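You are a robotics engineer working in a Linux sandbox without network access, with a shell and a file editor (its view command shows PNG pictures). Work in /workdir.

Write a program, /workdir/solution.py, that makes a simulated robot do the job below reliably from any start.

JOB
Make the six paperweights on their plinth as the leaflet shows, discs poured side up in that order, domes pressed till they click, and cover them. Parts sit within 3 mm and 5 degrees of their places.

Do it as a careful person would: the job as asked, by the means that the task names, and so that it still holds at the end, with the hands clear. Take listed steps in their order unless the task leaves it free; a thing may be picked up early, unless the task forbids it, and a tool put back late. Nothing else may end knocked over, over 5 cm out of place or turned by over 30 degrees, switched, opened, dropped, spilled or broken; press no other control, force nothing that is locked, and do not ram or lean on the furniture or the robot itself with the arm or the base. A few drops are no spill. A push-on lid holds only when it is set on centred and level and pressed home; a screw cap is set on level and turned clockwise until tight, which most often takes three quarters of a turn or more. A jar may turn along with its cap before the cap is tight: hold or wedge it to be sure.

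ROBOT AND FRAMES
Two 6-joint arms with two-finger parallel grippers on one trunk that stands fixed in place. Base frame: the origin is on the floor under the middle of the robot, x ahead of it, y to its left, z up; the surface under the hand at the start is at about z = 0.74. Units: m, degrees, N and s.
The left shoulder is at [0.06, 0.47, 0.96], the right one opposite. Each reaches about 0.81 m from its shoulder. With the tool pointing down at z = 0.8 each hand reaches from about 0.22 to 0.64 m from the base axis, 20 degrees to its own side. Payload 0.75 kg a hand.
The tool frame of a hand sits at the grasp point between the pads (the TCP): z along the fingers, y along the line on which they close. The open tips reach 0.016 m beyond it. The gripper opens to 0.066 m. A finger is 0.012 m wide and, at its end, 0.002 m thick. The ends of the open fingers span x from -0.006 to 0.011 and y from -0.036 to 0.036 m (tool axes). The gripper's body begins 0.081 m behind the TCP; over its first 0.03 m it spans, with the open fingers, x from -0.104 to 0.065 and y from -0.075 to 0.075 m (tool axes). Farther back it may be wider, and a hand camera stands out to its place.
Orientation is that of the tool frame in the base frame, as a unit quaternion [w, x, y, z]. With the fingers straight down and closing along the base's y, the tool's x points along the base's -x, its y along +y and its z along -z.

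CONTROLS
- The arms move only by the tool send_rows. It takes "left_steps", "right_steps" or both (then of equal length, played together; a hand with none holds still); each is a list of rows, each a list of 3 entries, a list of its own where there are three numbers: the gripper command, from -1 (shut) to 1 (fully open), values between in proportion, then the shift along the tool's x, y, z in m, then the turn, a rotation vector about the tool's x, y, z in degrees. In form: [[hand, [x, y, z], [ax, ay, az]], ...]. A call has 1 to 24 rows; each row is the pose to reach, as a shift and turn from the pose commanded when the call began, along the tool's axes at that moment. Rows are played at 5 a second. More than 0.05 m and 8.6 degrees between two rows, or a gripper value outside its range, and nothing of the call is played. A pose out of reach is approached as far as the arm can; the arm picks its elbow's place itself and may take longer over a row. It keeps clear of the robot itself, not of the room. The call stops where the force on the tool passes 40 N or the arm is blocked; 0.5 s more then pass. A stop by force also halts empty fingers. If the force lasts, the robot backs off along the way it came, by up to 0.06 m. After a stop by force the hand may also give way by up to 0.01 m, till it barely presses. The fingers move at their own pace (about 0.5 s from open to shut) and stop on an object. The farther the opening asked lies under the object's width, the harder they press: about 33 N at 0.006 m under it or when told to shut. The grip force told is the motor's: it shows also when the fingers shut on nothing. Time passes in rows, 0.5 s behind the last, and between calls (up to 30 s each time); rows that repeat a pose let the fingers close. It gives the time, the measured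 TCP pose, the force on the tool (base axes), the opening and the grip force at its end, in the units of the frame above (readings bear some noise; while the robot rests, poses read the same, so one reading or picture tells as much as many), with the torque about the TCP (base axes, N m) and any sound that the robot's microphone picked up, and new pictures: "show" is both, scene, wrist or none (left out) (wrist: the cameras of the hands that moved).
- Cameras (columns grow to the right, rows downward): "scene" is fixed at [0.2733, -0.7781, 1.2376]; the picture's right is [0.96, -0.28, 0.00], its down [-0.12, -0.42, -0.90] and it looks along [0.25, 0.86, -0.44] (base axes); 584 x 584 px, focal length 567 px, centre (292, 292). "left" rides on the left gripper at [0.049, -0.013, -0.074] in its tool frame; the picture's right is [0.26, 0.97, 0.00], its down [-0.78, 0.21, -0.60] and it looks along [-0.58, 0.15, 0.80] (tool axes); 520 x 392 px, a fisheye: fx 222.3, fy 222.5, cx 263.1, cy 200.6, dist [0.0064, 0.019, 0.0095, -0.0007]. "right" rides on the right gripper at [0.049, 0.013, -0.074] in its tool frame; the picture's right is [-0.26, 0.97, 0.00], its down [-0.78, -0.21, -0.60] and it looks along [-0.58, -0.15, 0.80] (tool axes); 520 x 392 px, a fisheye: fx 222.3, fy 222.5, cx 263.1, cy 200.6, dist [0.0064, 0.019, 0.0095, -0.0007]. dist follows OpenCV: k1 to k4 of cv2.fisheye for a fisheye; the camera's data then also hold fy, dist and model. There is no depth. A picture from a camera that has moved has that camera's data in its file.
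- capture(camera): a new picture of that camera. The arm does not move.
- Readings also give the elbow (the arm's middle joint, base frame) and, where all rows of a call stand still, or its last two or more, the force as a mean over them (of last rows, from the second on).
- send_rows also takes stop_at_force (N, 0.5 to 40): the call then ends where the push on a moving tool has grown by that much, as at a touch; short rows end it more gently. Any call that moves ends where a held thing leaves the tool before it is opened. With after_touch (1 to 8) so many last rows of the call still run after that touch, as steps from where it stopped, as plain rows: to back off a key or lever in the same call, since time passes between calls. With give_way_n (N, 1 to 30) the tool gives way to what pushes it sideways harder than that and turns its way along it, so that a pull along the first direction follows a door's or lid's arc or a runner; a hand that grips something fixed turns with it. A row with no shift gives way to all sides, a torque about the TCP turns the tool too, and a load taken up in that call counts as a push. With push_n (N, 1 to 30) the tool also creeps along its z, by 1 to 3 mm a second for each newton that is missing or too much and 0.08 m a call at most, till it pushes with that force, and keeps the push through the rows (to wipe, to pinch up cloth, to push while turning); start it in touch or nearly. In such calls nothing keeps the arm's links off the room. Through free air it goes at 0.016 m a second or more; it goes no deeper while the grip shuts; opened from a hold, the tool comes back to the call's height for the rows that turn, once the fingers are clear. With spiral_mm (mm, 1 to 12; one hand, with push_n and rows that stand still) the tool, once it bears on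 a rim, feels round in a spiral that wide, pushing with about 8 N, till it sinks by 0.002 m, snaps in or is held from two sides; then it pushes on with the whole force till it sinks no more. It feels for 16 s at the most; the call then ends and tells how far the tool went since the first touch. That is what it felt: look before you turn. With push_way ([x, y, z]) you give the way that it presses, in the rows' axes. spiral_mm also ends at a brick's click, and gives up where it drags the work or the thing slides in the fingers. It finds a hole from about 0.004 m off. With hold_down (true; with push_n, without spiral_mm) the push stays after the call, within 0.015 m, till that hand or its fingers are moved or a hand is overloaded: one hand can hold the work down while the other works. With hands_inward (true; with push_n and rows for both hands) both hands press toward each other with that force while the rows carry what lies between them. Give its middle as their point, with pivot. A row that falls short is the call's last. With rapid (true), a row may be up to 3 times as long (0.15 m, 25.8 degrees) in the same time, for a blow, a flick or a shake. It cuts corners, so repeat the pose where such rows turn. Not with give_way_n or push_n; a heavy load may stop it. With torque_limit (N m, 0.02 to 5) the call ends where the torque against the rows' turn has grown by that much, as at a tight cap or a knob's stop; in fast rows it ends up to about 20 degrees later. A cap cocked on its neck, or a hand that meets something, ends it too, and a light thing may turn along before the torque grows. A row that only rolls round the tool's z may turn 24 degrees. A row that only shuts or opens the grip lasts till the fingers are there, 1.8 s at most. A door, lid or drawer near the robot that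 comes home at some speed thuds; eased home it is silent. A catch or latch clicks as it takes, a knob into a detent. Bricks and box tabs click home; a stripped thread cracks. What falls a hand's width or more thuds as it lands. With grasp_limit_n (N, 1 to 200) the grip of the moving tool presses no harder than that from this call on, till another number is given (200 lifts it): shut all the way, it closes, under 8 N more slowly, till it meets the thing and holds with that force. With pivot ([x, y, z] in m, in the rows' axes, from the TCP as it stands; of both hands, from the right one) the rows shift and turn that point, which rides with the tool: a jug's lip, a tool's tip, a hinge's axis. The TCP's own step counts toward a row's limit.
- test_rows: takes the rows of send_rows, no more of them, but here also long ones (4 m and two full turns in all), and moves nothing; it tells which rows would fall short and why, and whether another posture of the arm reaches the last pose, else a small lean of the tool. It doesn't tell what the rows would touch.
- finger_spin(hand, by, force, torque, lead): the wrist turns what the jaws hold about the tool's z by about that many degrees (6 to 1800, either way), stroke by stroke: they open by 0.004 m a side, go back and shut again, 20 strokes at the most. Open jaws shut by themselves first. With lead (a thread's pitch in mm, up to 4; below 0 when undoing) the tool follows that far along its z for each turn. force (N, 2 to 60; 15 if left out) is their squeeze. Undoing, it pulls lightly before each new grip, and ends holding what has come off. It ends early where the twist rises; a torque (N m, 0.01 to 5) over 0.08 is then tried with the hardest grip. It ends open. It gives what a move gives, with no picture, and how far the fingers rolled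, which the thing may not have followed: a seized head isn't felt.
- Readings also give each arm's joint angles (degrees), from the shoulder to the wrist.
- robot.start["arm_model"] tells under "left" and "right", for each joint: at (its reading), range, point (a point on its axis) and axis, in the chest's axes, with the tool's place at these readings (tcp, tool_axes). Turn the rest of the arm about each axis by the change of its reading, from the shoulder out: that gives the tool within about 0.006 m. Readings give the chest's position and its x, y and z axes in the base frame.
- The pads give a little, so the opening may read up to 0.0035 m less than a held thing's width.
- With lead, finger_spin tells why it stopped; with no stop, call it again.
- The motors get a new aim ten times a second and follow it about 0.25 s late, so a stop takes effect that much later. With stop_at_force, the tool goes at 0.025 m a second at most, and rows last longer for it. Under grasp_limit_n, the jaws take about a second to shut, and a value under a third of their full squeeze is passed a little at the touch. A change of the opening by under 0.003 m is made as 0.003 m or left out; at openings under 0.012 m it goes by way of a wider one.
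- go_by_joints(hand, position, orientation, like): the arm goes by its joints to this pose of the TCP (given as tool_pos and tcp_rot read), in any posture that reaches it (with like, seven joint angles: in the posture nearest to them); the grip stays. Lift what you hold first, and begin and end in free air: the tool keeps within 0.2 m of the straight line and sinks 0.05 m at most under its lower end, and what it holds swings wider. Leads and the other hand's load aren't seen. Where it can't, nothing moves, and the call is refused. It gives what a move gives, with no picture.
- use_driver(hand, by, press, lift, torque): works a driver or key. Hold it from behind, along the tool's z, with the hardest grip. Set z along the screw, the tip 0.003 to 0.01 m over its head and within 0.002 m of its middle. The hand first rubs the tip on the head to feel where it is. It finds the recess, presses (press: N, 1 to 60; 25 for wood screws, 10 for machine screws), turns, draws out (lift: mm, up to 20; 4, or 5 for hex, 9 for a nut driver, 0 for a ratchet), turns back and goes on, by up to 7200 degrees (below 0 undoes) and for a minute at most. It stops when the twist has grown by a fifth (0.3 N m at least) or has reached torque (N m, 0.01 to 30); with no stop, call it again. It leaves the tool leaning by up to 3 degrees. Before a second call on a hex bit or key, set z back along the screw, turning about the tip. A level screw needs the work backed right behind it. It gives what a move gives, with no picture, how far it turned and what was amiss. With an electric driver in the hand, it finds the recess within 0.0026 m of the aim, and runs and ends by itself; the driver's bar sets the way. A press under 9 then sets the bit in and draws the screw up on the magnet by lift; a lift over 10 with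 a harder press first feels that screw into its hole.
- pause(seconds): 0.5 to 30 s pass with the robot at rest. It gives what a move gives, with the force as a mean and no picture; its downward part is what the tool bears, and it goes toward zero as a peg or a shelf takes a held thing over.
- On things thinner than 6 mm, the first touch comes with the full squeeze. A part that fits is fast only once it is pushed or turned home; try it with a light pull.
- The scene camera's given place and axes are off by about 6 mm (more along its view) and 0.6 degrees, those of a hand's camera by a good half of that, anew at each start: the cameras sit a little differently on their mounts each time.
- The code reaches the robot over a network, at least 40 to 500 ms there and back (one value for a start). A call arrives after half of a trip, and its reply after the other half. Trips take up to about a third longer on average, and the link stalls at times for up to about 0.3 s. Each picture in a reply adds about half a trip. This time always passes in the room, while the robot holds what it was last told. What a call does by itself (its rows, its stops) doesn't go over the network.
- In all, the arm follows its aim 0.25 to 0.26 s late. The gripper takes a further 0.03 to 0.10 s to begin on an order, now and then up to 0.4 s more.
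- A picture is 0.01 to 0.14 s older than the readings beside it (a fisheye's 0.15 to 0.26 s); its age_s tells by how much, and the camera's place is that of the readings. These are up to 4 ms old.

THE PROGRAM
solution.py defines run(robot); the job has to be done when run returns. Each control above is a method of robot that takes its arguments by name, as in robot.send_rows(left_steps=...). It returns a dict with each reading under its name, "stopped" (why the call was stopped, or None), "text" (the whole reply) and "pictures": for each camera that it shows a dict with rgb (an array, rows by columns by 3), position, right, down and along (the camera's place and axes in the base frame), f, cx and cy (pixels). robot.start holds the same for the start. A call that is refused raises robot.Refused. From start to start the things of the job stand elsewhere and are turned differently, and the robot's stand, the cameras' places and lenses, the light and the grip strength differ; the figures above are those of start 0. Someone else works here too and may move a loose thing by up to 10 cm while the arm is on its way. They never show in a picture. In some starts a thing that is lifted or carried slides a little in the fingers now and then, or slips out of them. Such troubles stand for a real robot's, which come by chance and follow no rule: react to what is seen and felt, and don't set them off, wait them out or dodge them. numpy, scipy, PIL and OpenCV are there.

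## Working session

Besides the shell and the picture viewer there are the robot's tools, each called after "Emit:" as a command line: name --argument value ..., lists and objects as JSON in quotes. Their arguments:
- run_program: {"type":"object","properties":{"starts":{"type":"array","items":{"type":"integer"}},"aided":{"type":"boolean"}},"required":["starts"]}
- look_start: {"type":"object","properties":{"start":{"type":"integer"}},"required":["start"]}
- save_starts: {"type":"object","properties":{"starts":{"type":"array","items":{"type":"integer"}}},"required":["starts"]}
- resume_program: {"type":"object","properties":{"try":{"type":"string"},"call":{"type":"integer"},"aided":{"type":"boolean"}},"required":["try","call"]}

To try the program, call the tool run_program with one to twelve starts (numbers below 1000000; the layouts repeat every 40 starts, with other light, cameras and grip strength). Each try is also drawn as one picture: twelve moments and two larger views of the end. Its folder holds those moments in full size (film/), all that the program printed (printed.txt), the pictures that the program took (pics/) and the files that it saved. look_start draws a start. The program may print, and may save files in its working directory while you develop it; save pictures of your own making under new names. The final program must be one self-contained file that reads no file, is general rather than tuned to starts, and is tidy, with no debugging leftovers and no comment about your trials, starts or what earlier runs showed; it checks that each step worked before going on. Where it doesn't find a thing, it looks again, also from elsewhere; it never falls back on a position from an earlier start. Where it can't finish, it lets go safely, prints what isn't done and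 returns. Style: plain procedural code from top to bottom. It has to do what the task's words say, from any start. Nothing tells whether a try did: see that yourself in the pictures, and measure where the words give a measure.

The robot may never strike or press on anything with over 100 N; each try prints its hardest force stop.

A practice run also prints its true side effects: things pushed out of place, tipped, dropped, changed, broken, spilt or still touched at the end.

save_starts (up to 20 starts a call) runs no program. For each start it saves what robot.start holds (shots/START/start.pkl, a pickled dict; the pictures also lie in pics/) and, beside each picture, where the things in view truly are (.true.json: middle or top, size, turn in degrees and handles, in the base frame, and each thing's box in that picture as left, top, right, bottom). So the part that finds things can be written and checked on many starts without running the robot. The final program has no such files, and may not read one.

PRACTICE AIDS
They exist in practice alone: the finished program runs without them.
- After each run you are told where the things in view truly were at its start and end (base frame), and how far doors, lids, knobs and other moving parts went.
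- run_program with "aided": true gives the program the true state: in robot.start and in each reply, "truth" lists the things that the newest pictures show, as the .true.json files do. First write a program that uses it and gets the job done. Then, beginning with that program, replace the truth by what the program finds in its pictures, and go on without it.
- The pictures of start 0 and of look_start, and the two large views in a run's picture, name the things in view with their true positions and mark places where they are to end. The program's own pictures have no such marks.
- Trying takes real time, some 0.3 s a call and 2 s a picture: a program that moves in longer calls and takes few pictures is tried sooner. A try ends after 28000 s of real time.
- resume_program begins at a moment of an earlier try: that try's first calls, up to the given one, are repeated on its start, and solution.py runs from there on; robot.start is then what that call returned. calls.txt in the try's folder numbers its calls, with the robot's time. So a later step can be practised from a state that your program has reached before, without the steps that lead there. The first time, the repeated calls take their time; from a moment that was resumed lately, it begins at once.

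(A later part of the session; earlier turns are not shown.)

View /workdir/v/a.png

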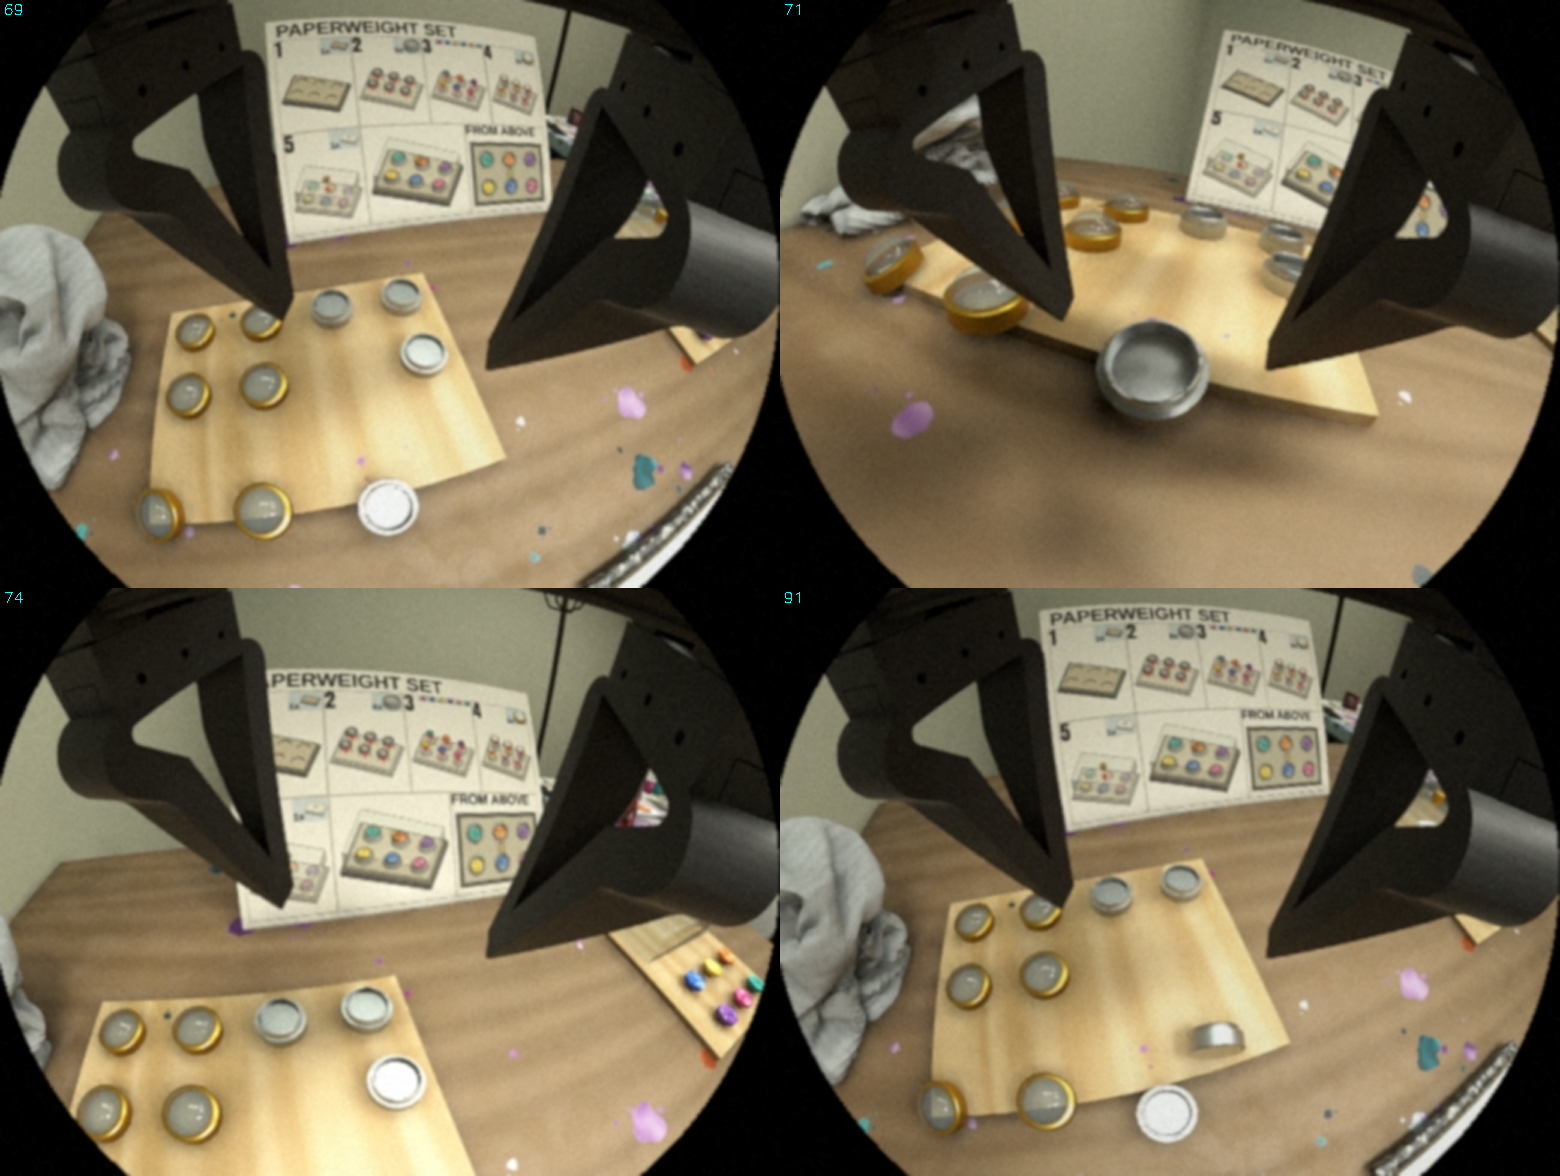

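```bash
cd /workdir; wc -l src/*.py dev/*.py; cat src/a_head.py src/b_kin.py
```

```text
  113 src/a_head.py
  107 src/b_kin.py
  146 src/c_vision.py
  165 src/d_plinth.py
   80 src/e_parts.py
  128 src/f_motion.py
  123 src/g_plinth_steps.py
  244 src/h_parts_steps.py
    9 dev/an1.py
   20 dev/an2.py
    7 dev/an3.py
   11 dev/an4.py
    9 dev/an5.py
   21 dev/an6.py
   56 dev/base0.py
   75 dev/base1.py
    9 dev/build.py
   10 dev/crop.py
   24 dev/dbg.py
   10 dev/exp10.py
    9 dev/exp11.py
    3 dev/exp12.py
   23 dev/exp13.py
   11 dev/exp9.py
   58 dev/fing.py
   33 dev/geo.py
   17 dev/lay.py
   40 dev/lib.py
   11 dev/mont.py
   38 dev/plcal.py
   68 dev/plfit.py
   16 dev/res.py
   64 dev/shape.py
   20 dev/t1.py
   13 dev/t2.py
   14 dev/t3.py
   10 dev/t4.py
   15 dev/t5.py
 1830 total
"""Make six paperweights on their plinth, as the leaflet shows, and cover them.

The plinth is drawn to where both hands reach it upright, and serves as the gauge on which each arm
finds the errors of its joints. Every part is measured in the hand's camera before it is taken, again
in the hand over its place, and once more after it is let go. Lengths are in m, angles in degrees.
"""
import cv2
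import numpy as np
from scipy import ndimage
from scipy.optimize import least_squares
from scipy.spatial.transform import Rotation

MM = 0.001
UP = np.array([0.0, 0.0, 1.0])
TABLE_Z, BOARD_Z, PLATE_Z = 0.740, 0.749, 0.765
TIP = 16 * MM                                    # how far the fingertips reach beyond the TCP
FULL_OPENING = 66 * MM
PAD_X = 3 * MM                                   # the middle of the fingertips along the tool's x
# A finger in the tool's axes (mm), y counted from its pad: four corners about the tip, then the knuckle.
FINGER_OUTLINE = np.array([[-12.1, 2.4, -14], [-1.2, -0.6, 16], [8.9, -0.2, 16], [13.8, 16.2, -14],
                           [26, 25, -25], [32, 60, -35], [-10, 90, -75], [-40, 6, -70]])

PLATE_HALF = np.array([98.0, 65.0]) * MM         # the cream plate that holds the recesses
PLINTH_HALF = np.array([108.0, 75.0]) * MM
RECESS_RADIUS, RECESS_DEPTH = 22.1 * MM, 3.5 * MM
# The leaflet's view from above, in the plinth's axes (x to the right, y to the back), in working order.
PLACES = {'pink': (66, -33), 'blue': (0, -33), 'yellow': (-66, -33),
          'purple': (66, 33), 'orange': (0, 33), 'teal': (-66, 33)}
HUES = {'pink': 328, 'blue': 220, 'yellow': 52, 'purple': 272, 'orange': 24, 'teal': 174}

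# Round parts (mm): solids and hulls as (radius, bottom, top), and the circles that show as (radius, height).
SETTING_BODY = [(21, 0, 12), (18, 12, 18)]
SETTING_RIMS = [(21, 0), (21, 12), (18, 12), (18, 18), (16.2, 18)]
SHAPES = {
    'setting': dict(solids=SETTING_BODY, hull=SETTING_BODY, circles=SETTING_RIMS + [(16.2, 10)], bore=16.2),
    'filled': dict(solids=SETTING_BODY, hull=SETTING_BODY, circles=SETTING_RIMS, bore=16.2),
    'dome': dict(solids=[(21.75, 0, 11)], hull=[(21.75, 0, 11), (16, 11, 17), (10, 17, 22)],
                 circles=[(21.75, 0), (21.75, 11), (17.6, 11.4)]),
    'disc': dict(solids=[(15, 0, 7)], hull=[(15, 0, 7)], circles=[(15, 0), (15, 7)]),
}
CLEAR = {'setting': 0.38, 'dome': 0.4, 'disc': 0.5}           # how well a part's edges show, at the least
TIP_HEIGHT = {'setting': 6 * MM, 'dome': 2.5 * MM, 'disc': 3.5 * MM}   # of the fingertips over its underside
SEAT_HEIGHT = {'setting': 0.0, 'disc': 10 * MM, 'dome': 12 * MM}       # over the floor of the recess
MOUTH_HEIGHT = {'setting': RECESS_DEPTH, 'disc': 18 * MM, 'dome': 18 * MM}   # where it would catch

SEARCH_SPOTS = {'setting': [(0.54, 0.23), (0.67, 0.22), (0.55, 0.38)],      # y counts toward the arm's own side
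                'dome': [(0.54, 0.37), (0.67, 0.37), (0.55, 0.23)],
                'disc': [(0.52, 0.24), (0.62, 0.3), (0.52, 0.4)]}

JOINTS = [0, 1, 3, 4, 5, 6]                      # waist, shoulder, elbow, forearm roll, wrist pitch, wrist roll
UPPER_ARM, FOREARM, WRIST = 0.306, 0.300, 0.200
SHOULDER_STOP = 80.0                             # the upper arm's largest angle from the vertical
SAG = np.array([0.0, 0.62, -0.25, 0.1, 0.33, 0.0])          # where a joint rests, from its aim
FRICTION = np.array([0.19, 0.85, 0.36, 0.3, 0.22, 0.27])    # how far a moving joint trails that
STIFFNESS = np.array([38.0, 265.0, 227.0, 18.0, 37.0, 15.0])  # N m per radian


class Failed(Exception):
    """A step that could not be done."""


class Setback(Exception):
    """Something that calls for a new look and another try."""


class BadGrip(Setback):
    """The held part has to be set down and taken anew."""


class PlinthMoved(Setback):
    """The plinth has to be looked for again."""


# ---------------------------------------------------------------- geometry

def turn(vector):
    """The rotation matrix of a rotation vector in radians."""
    return cv2.Rodrigues(np.asarray(vector, float))[0]


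def turn_of(matrix):
    return Rotation.from_matrix(matrix).as_rotvec()


def yawed(angle):
    return turn(UP * np.radians(angle))


def yaw_of(matrix):
    return np.degrees(np.arctan2(matrix[1, 0], matrix[0, 0]))


def wrapped(angle, period=360.0):
    return (angle + period / 2) % period - period / 2


def unit(vectors):
    return vectors / (np.linalg.norm(vectors, axis=-1, keepdims=True) + 1e-12)


def squared_up(columns):
    """The rotation matrix nearest to three roughly orthogonal axes."""
    u, _, vt = np.linalg.svd(np.array(columns, float).T)
    return u @ vt


def flat_distance(a, b):
    return float(np.hypot(a[0] - b[0], a[1] - b[1]))


def at_height(point, z):
    return np.array([point[0], point[1], z])


# ---------------------------------------------------------------- the arms' geometry

def make_arm(start, name):
    model = start['arm_model'][name]
    arm = dict(name=name, axis=unit(np.array(model['axis'], float))[JOINTS], point=np.array(model['point'])[JOINTS],
               zero=np.array(model['at'], float)[JOINTS], tcp=np.array(model['tcp']),
               tcp_axes=squared_up(model['tool_axes']), chest=np.array(start['chest position']),
               errors=np.zeros(6), sag=SAG.copy(), load=np.zeros(6), grip=1.0, held=None, sightings=[])
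    arm['base'] = arm['chest'] + arm['point'][0]
    read_arm(arm, start)
    arm['aim'] = arm['joints'].copy()
    picture = start['pictures'][name]
    pos, rot = tool_pose(arm)
    arm['eye'] = rot.T @ (picture['position'] - pos)
    arm['eye_axes'] = rot.T @ squared_up([picture['right'], picture['down'], picture['along']])
    return arm


def chain(arm, joints):
    """The tool's position and rotation at these joint angles, and its motion per degree of each."""
    rot, pos, axes, points = np.eye(3), arm['chest'], [], []
    for axis, point, angle in zip(arm['axis'], arm['point'], joints - arm['zero']):
        axes.append(rot @ axis)
        points.append(rot @ point + pos)
        step = turn(axis * np.radians(angle))
        pos = pos + rot @ (point - step @ point)
        rot = rot @ step
    pos = pos + rot @ arm['tcp']
    return pos, rot @ arm['tcp_axes'], np.radians(np.hstack([np.cross(axes, pos - np.array(points)), axes]).T)


def solve_joints(arm, pos, rot, joints):
    """The joint angles near the given ones that put the tool at this pose."""
    for _ in range(40):
        now, axes, jacobian = chain(arm, joints)
        miss = np.r_[pos - now, turn_of(rot @ axes.T)]
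        if np.abs(miss).max() < 2e-6:
            break
        step = np.linalg.lstsq(jacobian, miss, rcond=None)[0]
        joints = joints + step / max(1.0, np.abs(step).max() / 15)
    return joints


def solve_point(arm, point, to, joints):
    """The joint angles that take a point of the tool to a place by the waist, shoulder and wrist pitch alone."""
    joints, used = joints.copy(), [0, 1, 4]
    for _ in range(6):
        pos, rot, jacobian = chain(arm, joints)
        moves = jacobian[:3] + np.cross(jacobian[3:].T, rot @ point).T
        joints[used] += np.linalg.solve(moves[:, used], to - pos - rot @ point)
    return joints


def read_arm(arm, reply):
    """Take the joint angles from a reply, refined by the tool's pose, since both are rounded."""
    name = arm['name']
    joints = np.array(reply[name + '_joint angles'])[JOINTS]
    pos, rot, jacobian = chain(arm, joints)
    told = Rotation.from_quat(np.roll(reply[name + '_tcp_rot'], -1)).as_matrix()
    miss = np.r_[reply[name + '_tool_pos'] - pos, turn_of(told @ rot.T), np.zeros(6)]
    noise = np.repeat([0.1 * MM, np.radians(0.05), 0.035, 0.035], 3)
    arm['joints'] = joints + np.linalg.lstsq(np.vstack([jacobian, np.eye(6)]) / noise[:, None], miss / noise, rcond=None)[0]
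    arm['opening'] = reply[name + '_opening']


def tool_pose(arm):
    """Where the tool truly is, as far as the errors of the joints are known."""
    return chain(arm, arm['joints'] + arm['errors'])[:2]


def bearing(arm, point):
    return np.degrees(np.arctan2(point[1] - arm['base'][1], point[0] - arm['base'][0]))


def pointing_down(arm, point, roll=0.0, lean=0.0):
    """The tool's rotation over a point: the camera toward the shoulder, then rolled, then leaning outward."""
    return yawed(bearing(arm, point)) @ turn([0, -np.radians(lean), 0]) @ yawed(roll) @ np.diag([-1.0, 1.0, -1.0])


def gripping(arm, point, roll=0.0, lean=0.0):
    """Like pointing_down, but leaning about the line on which the fingers close, so that this stays level."""
    return yawed(roll) @ pointing_down(arm, point, 0.0, lean)


def attitude(arm, point, rot):
    """The roll and the lean for which pointing_down comes nearest to a rotation."""
    local = yawed(-bearing(arm, point)) @ rot @ np.diag([-1.0, 1.0, -1.0])
    return yaw_of(local), np.degrees(np.arcsin(-local[0, 2]))


def can_reach(arm, pos, rot, pitch=-90.0):
    """Whether the arm reaches a pose with the shoulder short of its stop and the wrist pitched down so far."""
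    wrist = pos - WRIST * rot[:, 2] - arm['chest'] - arm['point'][1]
    span = np.linalg.norm(wrist)
    if span > 0.99 * (UPPER_ARM + FOREARM):
        return False
    shoulder = np.arccos(wrist[2] / span) - np.arccos((UPPER_ARM ** 2 + span ** 2 - FOREARM ** 2) / (2 * UPPER_ARM * span))
    outward = unit(at_height(wrist, 0))
    forearm = unit(wrist - UPPER_ARM * (np.sin(shoulder) * outward + np.cos(shoulder) * UP))
    under = np.cross(np.cross(UP, outward), forearm)
    return np.degrees(shoulder) - arm['errors'][1] < SHOULDER_STOP and under @ rot[:, 2] >= np.sin(np.radians(pitch))


def least_lean(arm, point, roll=0.0):
    return next((lean for lean in range(50) if can_reach(arm, point, pointing_down(arm, point, roll, lean))), 50)
```

```bash
cd /workdir; cat src/f_motion.py src/g_plinth_steps.py
```

```text
# ---------------------------------------------------------------- moving

def play(robot, arm, aims, grip=None, look=False, **options):
    """Send joint aims to the arm as rows. Gives the last reply."""
    arm['grip'] = arm['grip'] if grip is None else float(np.clip(grip, -1, 1))
    aims = list(aims) + [aims[-1]] * look
    while aims:
        pos, rot, _ = chain(arm, arm['aim'])
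        rows = []
        for aim in aims[:24]:
            to, axes, _ = chain(arm, aim)
            rows.append([arm['grip'], (rot.T @ (to - pos)).tolist(), np.degrees(turn_of(rot.T @ axes)).tolist()])
        last, aims = aims[len(rows) - 1], aims[24:]
        reply = robot.send_rows(**{arm['name'] + '_steps': rows}, show='wrist' if look and not aims else 'none', **options)
        read_arm(arm, reply)
        arm['aim'] = last
        trace(arm, reply)  #DBG
        if reply['stopped']:
            arm['aim'], arm['load'] = arm['joints'].copy(), np.zeros(6)
            break
    if arm['held'] and arm['opening'] < arm['held']['width'] - 6 * MM:
        arm['held'] = None
        raise Setback('a part slipped from the fingers')
    return reply


def follow(robot, arm, path, grip=None, look=False, push=None):
    """Lead the joints along a path of readings, each aimed ahead by what its friction holds back.

    With push, the tool is in touch with something and is to bear on it with that force (N, base axes).
    """
    load = np.zeros(6) if push is None else np.degrees(np.degrees(push @ chain(arm, path[-1])[2][:3]) / STIFFNESS)
    aim, anchor, way, run, aims = arm['aim'] - arm['load'], arm['joints'], np.zeros(6), np.zeros(6), []
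    for index, joints in enumerate(path):
        step = joints - anchor
        moving = np.abs(step) > 0.03
        run = np.where(moving & (np.sign(step) != way), 0, run) + np.abs(step) * moving
        way = np.where(moving, np.sign(step), way)
        anchor = np.where(moving, joints, anchor)
        aim = np.where(moving, joints - arm['sag'] + way * FRICTION, aim)
        aims.append(aim + arm['load'] + (load - arm['load']) * min(1, (index + 1) / min(3, len(path))))
    arm['load'] = load
    reply = play(robot, arm, aims, grip, look)
    miss = arm['joints'] - path[-1]
    if push is None and not reply['stopped']:
        arm['sag'] = arm['sag'] + 0.6 * np.clip(miss, -1.5, 1.5) * (run > [0.1, 0.4, 0.6, 0.6, 0.5, 0.6])
    keep('move', hand=arm['name'], joints=arm['joints'], aim=arm['aim'], way=way, run=run, free=push is None, opening=arm['opening'], step=path[-1] - path[max(-3, -len(path))])  #DBG
    note('   miss', miss, (chain(arm, arm['joints'])[0] - chain(arm, path[-1])[0]) @ yawed(bearing(arm, tool_pose(arm)[0])) / MM)  #DBG
    return reply


def path_through(arm, poses, stride):
    """Joint readings along straight lines through true tool poses, slowing toward the end."""
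    pos, rot = tool_pose(arm)
    joints, path = arm['joints'] + arm['errors'], []
    for index, (to, axes) in enumerate(poses):
        twist = turn_of(axes @ rot.T)
        count = int(max(1, np.ceil(np.linalg.norm(to - pos) / stride), np.ceil(np.linalg.norm(twist) / 0.11)))
        shares = list(np.arange(1, count + 1) / count)
        if index == len(poses) - 1:
            shares[-1:] = [1 - 0.45 / count, 1 - 0.15 / count, 1]
        for share in shares:
            joints = solve_joints(arm, pos + share * (to - pos), turn(share * twist) @ rot, joints)
            path.append(joints - arm['errors'])
        pos, rot = to, axes
    return path


def move(robot, arm, poses, grip=None, look=False, stride=0.03, push=None):
    return follow(robot, arm, path_through(arm, poses, stride), grip, look, push)


def ease(robot, arm, point, to, look=False, swing=True):
    """Take a point of the tool a short way. The elbow, which moves in jerks, stays; without swing, so does the waist."""
    step = solve_point(arm, point, to, arm['joints'] + arm['errors']) - arm['errors'] - arm['joints']
    step[0] *= swing
    return follow(robot, arm, [arm['joints'] + share * step for share in (0.25, 0.5, 0.7, 0.85, 0.95, 1.0)], look=look)


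def travel(robot, arm, pos, rot, grip=None, look=False, height=0.86):
    """Go to a pose by way of a safe height. The wrist rolls the way that keeps it within its range."""
    now, axes = tool_pose(arm)
    z = max(height, min(now[2], pos[2]))
    first, last = at_height(now, max(z, now[2])), at_height(pos, max(z, pos[2]))
    (roll, lean), (new_roll, new_lean) = attitude(arm, now, axes), attitude(arm, pos, rot)
    count = int(max(1, np.ceil(flat_distance(now, pos) / 0.06), np.ceil(abs(new_roll - roll) / 40)))
    poses = [(first, axes)] if now[2] < z - 2 * MM else []
    for share in np.arange(1, count) / count:
        point = first + share * (last - first)
        between = roll + share * (new_roll - roll)
        slant = max(lean + share * (new_lean - lean), least_lean(arm, point, between))
        poses.append((point, pointing_down(arm, point, between, slant)))
    poses.append((last, rot))
    return move(robot, arm, poses + [(pos, rot)] * bool(pos[2] < z - MM), grip, look)


def set_opening(robot, arm, opening, look=False, **options):
    return play(robot, arm, [arm['aim']] * 2, grip_for(opening), look, **options)


def grip_for(opening):
    return 2 * opening / FULL_OPENING - 1


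def view_of(robot, arm, reply):
    """The picture that came with a reply, or else a new one."""
    picture = reply['pictures'].get(arm['name']) or robot.capture(camera=arm['name'])['pictures'][arm['name']]
    view = dict(make_view(arm, picture), reply=reply)
    keep_view(arm, view, picture, reply)  #DBG
    return view


def look_at(robot, arm, point, distance, lean=0.0, roll=0.0, ahead=5.0):
    """Take a picture with a point in the clear part of it, below the fingers."""
    sight = np.array([-np.sin(np.radians(ahead)), 0, np.cos(np.radians(ahead))])
    for slant in np.arange(lean, 60, 4):
        rot = pointing_down(arm, point, roll, slant)
        pos = point - rot @ (arm['eye'] + distance * sight)
        if can_reach(arm, pos, rot):
            break
    return view_of(robot, arm, travel(robot, arm, pos, rot, None if arm['held'] else 1.0, look=True))


def park(robot, arm):
    pos = at_height(arm['base'] + [0.26, 0, 0], 0.98)
    travel(robot, arm, pos, pointing_down(arm, pos), height=0.93)


# ---------------------------------------------------------------- step 1: the plinth

def find_plinth(robot, arm, job):
    """Look for the plinth, first where it was last seen, then all over the table's middle."""
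    spots = [job['plinth'][0]] if 'plinth' in job else []
    spots += [np.array([x, y, PLATE_Z]) for x, y in ((0.52, 0.02), (0.42, 0.0), (0.56, 0.1), (0.56, -0.1), (0.34, 0.0))]
    for spot in spots:
        view = look_at(robot, arm, spot, 0.31, lean=12.0)
        if 'first_view' in arm and calibrate_eye(arm, [view, arm['first_view']]):
            del arm['first_view']
            view = view_of(robot, arm, view['reply'])
        fit = search_plinth(view, yaw_of(job['plinth'][1]) if 'plinth' in job else -90.0, job['made'])
        if fit:
            job['stand'] += 1
            record_sighting(arm, view, fit, job['stand'])
            job['plinth'] = calibrate_joints(arm)
            return
    raise Failed('the plinth was not found')


def sight_plinth(robot, arm, job, viewpoints):
    """Look at the plinth from several sides, to learn its place and the errors of the arm's joints."""
    for distance, lean, roll in viewpoints:
        pos, rot = job['plinth']
        view = look_at(robot, arm, pos, distance, lean, roll, ahead=12.0)
        spread = np.vstack([spread_of([2, 2, 2], [0, 0, 0]), spread_of([0, 0, 0], [5, 5, 5])])
        fit = fit_plinth(view, pos, rot, spread, job['made'])
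        note('sight', fit['quality'], fit['count'], (fit['pos'] - pos) / MM)  #DBG
        if fit['quality'] > 0.45 and fit['count'] > 80 and flat_distance(fit['pos'], pos) < 0.02:
            record_sighting(arm, view, fit, job['stand'])
            job['plinth'] = calibrate_joints(arm)
        else:
            find_plinth(robot, arm, job)


def choose_pinch(arm, pos, rot):
    """The tool pose that pinches the plate between two recesses: nearly upright, and in line with the pull."""
    bridges = [((x, 0), 0) for x in (-66, 0, 66)] + [((x, y), 90) for x in (-33, 33) for y in (-33, 33)]
    options = []
    for centre, yaw in bridges:
        tip = pos + rot @ np.r_[centre, 0] * MM - UP * RECESS_DEPTH
        roll = wrapped(yaw_of(rot) + yaw - bearing(arm, tip), 180)
        for lean in range(0, 41, 2):
            axes = gripping(arm, tip, roll, lean)
            tcp = tip - axes @ [PAD_X + 0.15 * MM * lean, 0, TIP]
            if can_reach(arm, tcp + 0.006 * unit(at_height(tcp - arm['base'], 0)), axes):
                options.append((lean + 0.05 * abs(roll) + 0.2 * abs(tip[1] - pos[1]) / MM, tcp, axes))
                break
    if not options:
        raise Failed('the plinth is out of reach')
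    return min(options, key=lambda option: option[0])[1:]


def drag_plinth(robot, arm, job, goal):
    """Pinch the plinth and slide it toward a goal: straight back from between the boards, then sideways."""
    pos, rot = job['plinth']
    tcp, axes = choose_pinch(arm, pos, rot)
    view = view_of(robot, arm, travel(robot, arm, tcp + UP * 0.03, axes, 1.0, look=True))
    fit = fit_plinth(view, pos, rot, spread_of([1, 1, 1], [3, 3, 2]), job['made'])
    note('pinch', fit['quality'], fit['count'], (fit['pos'] - pos) / MM, attitude(arm, tcp, axes))  #DBG
    if fit['quality'] < 0.4:
        return
    tcp = fit['pos'] + fit['rot'] @ rot.T @ (tcp - pos)
    move(robot, arm, [(tcp + UP * 0.012, axes)], grip_for(0.046))
    move(robot, arm, [(tcp, axes)], stride=0.006, push=-2 * UP)
    set_opening(robot, arm, 0.0)
    start = tool_pose(arm)[0]
    lean = np.degrees(np.arccos(-axes[2, 2]))
    length = min(pos[0] - goal[0], 0.1) if lean > 9 else pos[0] - goal[0]
    sideways = (goal[1] - pos[1]) * (lean <= 9)
    count, pull = int(np.ceil(max(abs(length), abs(sideways)) / 0.03)), 4.5
    for step in range(1, count + 2):
        if not 0.016 < arm['opening'] < 0.028:
            break
        share = min(1.0, step / count)
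        to = start + [-length * share, sideways * np.clip(1 - (1 - share) * abs(length) / 0.06, 0, 1), 0]
        way = unit(at_height(to - tool_pose(arm)[0], 0))
        if step > count and flat_distance(to, tool_pose(arm)[0]) < 0.01:
            break
        move(robot, arm, [(to, axes)], stride=0.012, push=pull * way + UP)
        pull = float(np.clip(pull + 0.15 * (to - tool_pose(arm)[0]) @ way / MM, 0, 10))
        note('drag', (tool_pose(arm)[0] - start) / MM, pull, arm['opening'])  #DBG
    follow(robot, arm, [arm['joints']] * 3, push=0 * UP)
    set_opening(robot, arm, 0.04)
    now, axes = tool_pose(arm)
    job['plinth'] = (pos + at_height(now - start, 0), rot)
    move(robot, arm, [(now + UP * 0.04, axes)])


def bring_plinth(robot, arms, job):
    """Draw the plinth to the middle of the table's near side and calibrate both arms on it."""
    park(robot, arms['right'])
    arm = arms['left']
    find_plinth(robot, arm, job)
    if job['plinth'][0][1] < -0.015:
        park(robot, arm)
        arm = arms['right']
        find_plinth(robot, arm, job)
    sight_plinth(robot, arm, job, [(0.21, 0, 40), (0.21, 0, -40)])
    side = float(np.clip(job['plinth'][0][1], -0.01, 0.02))
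    for _ in range(6):
        pos, rot = job['plinth']
        goal = np.array([max(0.31, 0.205 + np.abs(rot[0, :2]) @ PLINTH_HALF), side])
        if flat_distance(pos, goal) < 0.018:
            break
        drag_plinth(robot, arm, job, goal)
        find_plinth(robot, arm, job)
    else:
        raise Failed('the plinth could not be drawn within reach')
    job['plinth'] = (pos, facing(rot, -90.0))
    job['stand'] += 1
    around = [(0.19, 0, 55), (0.15, 0, 0), (0.19, 0, -55)]
    sight_plinth(robot, arm, job, around)
    for other in (arms['right'], arms['left']):
        if other is not arm:
            arm['plinth'] = job['plinth']
            park(robot, arm)
            find_plinth(robot, other, job)
            sight_plinth(robot, other, job, around)
            other['plinth'] = job['plinth']
            park(robot, other)
            break
```

```bash
cd /workdir; cat src/h_parts_steps.py
```

```text
# ---------------------------------------------------------------- steps 2 to 4: taking a part

def levelling(axis):
    """The least rotation that sets an axis upright."""
    return turn(unit(np.cross(axis, UP)) * np.arccos(np.clip(axis[2], -1, 1)))


def find_part(robot, arm, job, kind, name):
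    """Look for a loose part, first where it was last seen. Gives it, and the places of the things around it."""
    side = np.sign(arm['base'][1])
    spots = [(x, side * y) for x, y in SEARCH_SPOTS[kind] + [(0.4, 0.3), (0.42, 0.1), (0.6, 0.08), (0.3, 0.1)]]
    placed = [part['pos'] for part in parts_on(*arm['plinth'], job['made'])]
    for spot in ([job.pop('last seen')] if 'last seen' in job else []) + spots:
        view = look_at(robot, arm, at_height(spot, BOARD_Z), 0.26, lean=8.0, ahead=0.0)
        parts, around = find_parts(view, spot, (0.2, 0.2), kind)
        note('survey', name, [(p['name'], p['pos'] / MM, p['quality']) for p in parts])  #DBG
        for part in parts:
            part['misses'] = sum(flat_distance(part['pos'], pos) < 0.015 for pos in 2 * placed + job['mistaken'])
            part['cost'] = -part['quality'] + (kind != 'disc') * 2 * flat_distance(part['pos'], arm['base'])
        parts = [part for part in parts if part['name'] == name and part['misses'] < 2]
        if parts:
            part = min(parts, key=lambda part: (part['misses'], part['cost']))
            return dict(part, rot=np.eye(3)), [pos for pos in around if flat_distance(pos, part['pos']) > 0.025]
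    raise Failed(f'no loose {name} {"disc " * (kind == "disc")}was found')


def width_of(kind):
    return 2 * SHAPES[kind]['solids'][0][0] * MM


def choose_grasp(arm, part, around, wanted_lean):
    """The tool's pose for taking a part: square to its sides, clear of its neighbours and near a wanted lean."""
    tilt, options = levelling(part['rot'][:, 2]).T, []
    outward = unit(at_height(part['pos'] - arm['base'], 0))
    for roll in range(-90, 91, 15):
        for lean in range(-20, 45, 2):
            rot = tilt @ gripping(arm, part['pos'], roll, lean)
            height = TIP_HEIGHT[part['kind']] + (3.5 * np.cos(np.radians(lean)) + 4.5 * abs(np.sin(np.radians(lean)))) * MM
            pos = part['pos'] + tilt[:, 2] * height - rot @ [PAD_X, 0, TIP - 3.5 * MM]
            tips = [pos + rot @ [PAD_X, side * (width_of(part['kind']) / 2 + 10 * MM), TIP] for side in (-1, 1)]
            if can_reach(arm, pos + 4 * MM * outward, rot, 18.0):
                crowding = sum(max(0, 0.033 - flat_distance(tip, other)) for tip in tips for other in around) / MM
                banking = abs(tips[0][2] - tips[1][2]) / MM
                options.append((abs(lean - wanted_lean) + 0.06 * abs(roll) + 3 * crowding + 1.5 * banking, pos, rot))
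    if not options:
        raise Failed(f'a {part["kind"]} is out of reach')
    return min(options, key=lambda option: option[0])[1:]


def take(robot, arm, job, part, around, wanted_lean):
    """Measure a part from close by, grip it by its sides and lift it."""
    kind, name = part['kind'], part['name']
    for _ in range(4):
        pos, rot = choose_grasp(arm, part, around, wanted_lean)
        view = view_of(robot, arm, travel(robot, arm, pos + 0.03 * part['rot'][:, 2], rot, 1.0, look=True, height=0.83))
        fit = measure_part(view, kind, part['pos'], part['doubt'], tries=12000)
        note('hover', fit['name'], fit['quality'], fit['count'], (fit['pos'] - part['pos']) / MM, fit['pos'] / MM, 'tilt', tilt_of(fit['rot']), attitude(arm, pos, rot))  #DBG
        keep('hover', fit=fit)  #DBG
        if not is_clear(fit) or fit['name'] != name:
            job['mistaken'].append(part['pos'])
            raise Setback(f'the {kind} is not where it was seen')
        fit['rot'] = fit['rot'] if tilt_of(fit['rot']) > 5 else np.eye(3)
        settled = np.linalg.norm(fit['pos'] - part['pos']) < 8 * MM and tilt_of(part['rot'].T @ fit['rot']) < 5
        pos, part = pos + fit['pos'] - part['pos'], dict(fit, doubt=fit['doubt'] / 2)
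        if settled:
            break
    job['last seen'] = part['pos']
    move(robot, arm, [(pos + 9 * MM * part['rot'][:, 2], rot)], grip_for(width_of(kind) + 14 * MM), stride=0.012)
    ease(robot, arm, np.zeros(3), pos)
    note('grasp', rot.T @ (tool_pose(arm)[0] - pos) / MM)  #DBG
    set_opening(robot, arm, 0.0)
    now, axes = tool_pose(arm)
    note('shut', axes.T @ (now - pos) / MM, arm['opening'] / MM, 'plan', axes.T @ (part['pos'] - now) / MM)  #DBG
    if not -4.5 * MM < arm['opening'] - width_of(kind) < 2 * MM:
        raise Setback(f'the {kind} was not gripped')
    arm['held'] = dict(kind=kind, pos=axes.T @ (part['pos'] - now) * [1, 0, 1], rot=axes.T @ part['rot'], width=arm['opening'])
    if kind != 'disc' and tilt_of(part['rot']) < 5:
        job['vacant'].append(part['pos'])
    move(robot, arm, [(now + 0.03 * UP, axes)], stride=0.012)


def held_pose(arm):
    pos, rot = tool_pose(arm)
    return pos + rot @ arm['held']['pos'], rot @ arm['held']['rot']


def carrying_pose(arm, point):
    """The tool's pose that holds the part level, with the middle of its underside at a point."""
    rot = gripping(arm, point)
    rot = levelling(rot @ arm['held']['rot'][:, 2]) @ rot
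    return point - rot @ arm['held']['pos'], rot


def let_go(robot, arm, rise=0.035, look=False):
    """Open the fingers a little, so as to clear the neighbours, and draw them up."""
    opening, arm['held'] = min(arm['opening'] + 10 * MM, FULL_OPENING), None
    set_opening(robot, arm, opening)
    pos, rot = tool_pose(arm)
    reply = move(robot, arm, [(pos + 0.014 * UP, rot), (pos + rise * UP, rot)], stride=0.012)
    return set_opening(robot, arm, FULL_OPENING, look) if look else reply


def put_aside(robot, arm, job, around):
    """Set the held part down near the arm, from where it can be taken with a better grip."""
    spots = [spot for spot in job['vacant'] if 0.43 < flat_distance(spot, arm['base']) < 0.6]
    spots += [np.array([x, np.sign(arm['base'][1]) * y, TABLE_Z]) for x, y in ((0.34, 0.21), (0.33, 0.29), (0.27, 0.22))]
    spot = next((spot for spot in spots if all(flat_distance(spot, other) > 0.06 for other in around)), spots[-1])
    held = arm['held']
    lean = min((lean for lean in range(-10, 30, 2) if can_reach(arm, spot + 0.02 * UP, gripping(arm, spot, 0, lean), 20.0)),
               key=lambda lean: tilt_of(gripping(arm, spot, 0, lean) @ held['rot']))
    rot = gripping(arm, spot, 0, lean)
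    rim = width_of(held['kind']) / 2 * np.sin(np.radians(tilt_of(rot @ held['rot'])))
    pos = spot + rim * UP - rot @ held['pos']
    travel(robot, arm, pos + 0.012 * UP, rot, height=0.83)
    ease(robot, arm, np.zeros(3), pos)
    let_go(robot, arm)
    job['last seen'] = spot


# ---------------------------------------------------------------- steps 2 to 4: placing it

def seat_of(job, kind, colour):
    """Where the middle of a part's underside belongs, in the plinth's axes."""
    foot = job['made'][colour]['setting'] if kind != 'setting' else slot_centre(colour) - RECESS_DEPTH * UP
    return foot + SEAT_HEIGHT[kind] * UP


def refit_plinth(view, arm, job, others=()):
    """The plinth's pose in a picture from close by."""
    fit = fit_plinth(view, *arm['plinth'], spread_of([0.7, 0.7, 0.8], [2.5, 2.5, 2]), job['made'], others)
    note('   plinth', fit['quality'], fit['count'], (fit['pos'] - arm['plinth'][0]) / MM, 'tilt', tilt_of(fit['rot']))  #DBG
    if fit['quality'] < 0.36 or fit['count'] < 40:
        raise PlinthMoved('the plinth is not where it was seen')
    arm['plinth'] = (fit['pos'], yawed(yaw_of(fit['rot'])))
    return fit


def sight_seat(robot, arm, job, colour, reply):
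    """Measure the held part and the plinth in one picture. Gives the part's seat, and the way from it to the part."""
    view, held = view_of(robot, arm, reply), arm['held']
    fit = fit_part(view, held['kind'], *held_pose(arm), spread_of([1, 4, 0], [2, 0.7, 2], view['tool_rot']), masked=False)
    if fit['quality'] < 0.3:
        fit = fit_part(view, held['kind'], *held_pose(arm), spread_of([2, 15, 0], [4, 1, 4], view['tool_rot']), tries=16000, masked=False)
    note('   held', fit['quality'], fit['count'], view['tool_rot'].T @ (fit['pos'] - view['tool_pos']) / MM, 'tilt', np.degrees(turn_of(levelling(fit['rot'][:, 2]))) @ view['tool_rot'])  #DBG
    held.update(pos=view['tool_rot'].T @ (fit['pos'] - view['tool_pos']), rot=view['tool_rot'].T @ fit['rot'])
    plinth = refit_plinth(view, arm, job, [fit])
    seat = plinth['pos'] + plinth['rot'] @ seat_of(job, held['kind'], colour)
    note('gap', held['kind'], colour, (fit['pos'] - seat) @ yawed(bearing(arm, seat)) / MM)  #DBG
    keep('gap', fits=[fit, plinth], gap=(fit['pos'] - seat) @ yawed(bearing(arm, seat)) / MM)  #DBG
    return seat, fit['pos'] - seat


def can_place(arm, seat):
    pos, rot = carrying_pose(arm, seat)
    return can_reach(arm, pos, rot, 17.0) and tilt_of(-rot) < 19


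def insert(robot, arm, job, colour):
    """Line the held part up over its seat and lower it in; where it catches, lift it and line it up anew."""
    kind = arm['held']['kind']
    mouth = MOUTH_HEIGHT[kind] - SEAT_HEIGHT[kind]
    seat = arm['plinth'][0] + arm['plinth'][1] @ seat_of(job, kind, colour)
    aside = 3 * MM * unit(np.cross(UP, seat - arm['base']))
    reply = travel(robot, arm, *carrying_pose(arm, seat + (mouth + 0.022) * UP), look=True, height=0.835)
    for attempt in range(12):
        seat, gap = sight_seat(robot, arm, job, colour, reply)
        if flat_distance(gap, UP) < (0.6 + 0.04 * attempt) * MM and gap[2] < mouth + 4 * MM:
            tips = (tool_pose(arm)[0] + tool_pose(arm)[1] @ [PAD_X, 0, TIP] - held_pose(arm)[0])[2]
            depth = mouth - tips if kind == 'disc' else -1.5 * MM
            reply = ease(robot, arm, arm['held']['pos'], seat + depth * UP, look=True, swing=False)
            seat, gap = sight_seat(robot, arm, job, colour, reply)
            if gap[2] < mouth - 1.5 * MM and flat_distance(gap, UP) < 2 * MM:
                return
        above = seat + (mouth + 9 * MM) * UP + aside
        if attempt == 0 or tilt_of(held_pose(arm)[1]) > 3:
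            if not can_place(arm, seat):
                raise BadGrip(f'the {kind} sits askew in the fingers')
            move(robot, arm, [carrying_pose(arm, above)], stride=0.008)
        else:
            ease(robot, arm, arm['held']['pos'], above)
        reply = ease(robot, arm, arm['held']['pos'], seat + (mouth + 2 * MM) * UP, look=True)
    raise BadGrip(f'the {kind} does not go in')


def press_home(robot, arm):
    """Press straight down, harder by steps, till there is a click."""
    for force in (6, 12, 18, 24, 30):
        reply = follow(robot, arm, [arm['joints']] * 4, push=-force * UP)
        note('press', force, tool_pose(arm)[0] / MM, reply[arm['name'] + '_contact_force'])  #DBG
        if 'click' in reply['text']:
            break
    follow(robot, arm, [arm['joints']] * 3, push=0 * UP)
    return 'click' in reply['text']


def check_placed(robot, arm, job, kind, colour, reply):
    """See that a part that was let go sits level in its seat, and note where exactly its setting stands."""
    view = view_of(robot, arm, reply)
    stack = job['made'].setdefault(colour, {})
    stack[kind] = seat_of(job, kind, colour)
    plinth = refit_plinth(view, arm, job)
    seat = plinth['pos'] + plinth['rot'] @ stack[kind]
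    others = [part for part in parts_on(plinth['pos'], plinth['rot'], job['made']) if part['colour'] != colour]
    fit = fit_part(view, kind, seat, plinth['rot'], spread_of([3, 3, 0], [1, 1, 1.5]), others,
                   above=(RECESS_DEPTH if kind != 'dome' else -1.0))
    gap = plinth['rot'].T @ (fit['pos'] - seat)
    note('placed', kind, colour, fit['quality'], fit['count'], gap / MM, 'tilt', tilt_of(plinth['rot'].T @ fit['rot']), name_part(view, fit))  #DBG
    keep('placed', fits=[fit, plinth], gap=gap / MM)  #DBG
    if kind != 'disc':
        level = fit_part(view, kind, seat, plinth['rot'], spread_of([0, 0, 0], [1, 1, 0]), others, above=RECESS_DEPTH * (kind != 'dome') - MM)
        stack[kind] = stack[kind] + plinth['rot'].T @ (level['pos'] - seat)
        note('   foot', plinth['rot'].T @ (level['pos'] - seat) / MM)  #DBG


def add_part(robot, arm, job, kind, colour):
    """Fetch a part and put it in its place, starting over after a setback."""
    job['mistaken'], name = [], colour if kind == 'disc' else kind
    for _ in range(8):
        note('=====', kind, colour)  #DBG
        keep('state', arms=DBG['arms'], job=job, kind=kind, colour=colour, call=DBG['call'])  #DBG
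        try:
            seat = arm['plinth'][0] + arm['plinth'][1] @ seat_of(job, kind, colour)
            part, around = find_part(robot, arm, job, kind, name)
            take(robot, arm, job, part, around, max(4, least_lean(arm, seat + 0.015 * UP) + 5))
            try:
                if not can_place(arm, seat):
                    raise BadGrip(f'the {kind} needs another grip')
                insert(robot, arm, job, colour)
            except BadGrip:
                put_aside(robot, arm, job, around)
                raise
            if kind == 'dome':
                press_home(robot, arm)
            check_placed(robot, arm, job, kind, colour, let_go(robot, arm, look=True))
            job.pop('last seen')
            return
        except Setback as setback:
            note('SETBACK', setback)  #DBG
            if arm['held']:
                raise Failed(str(setback))
            let_go(robot, arm)
    raise Failed(f'the {kind} of the {colour} paperweight could not be placed')
```

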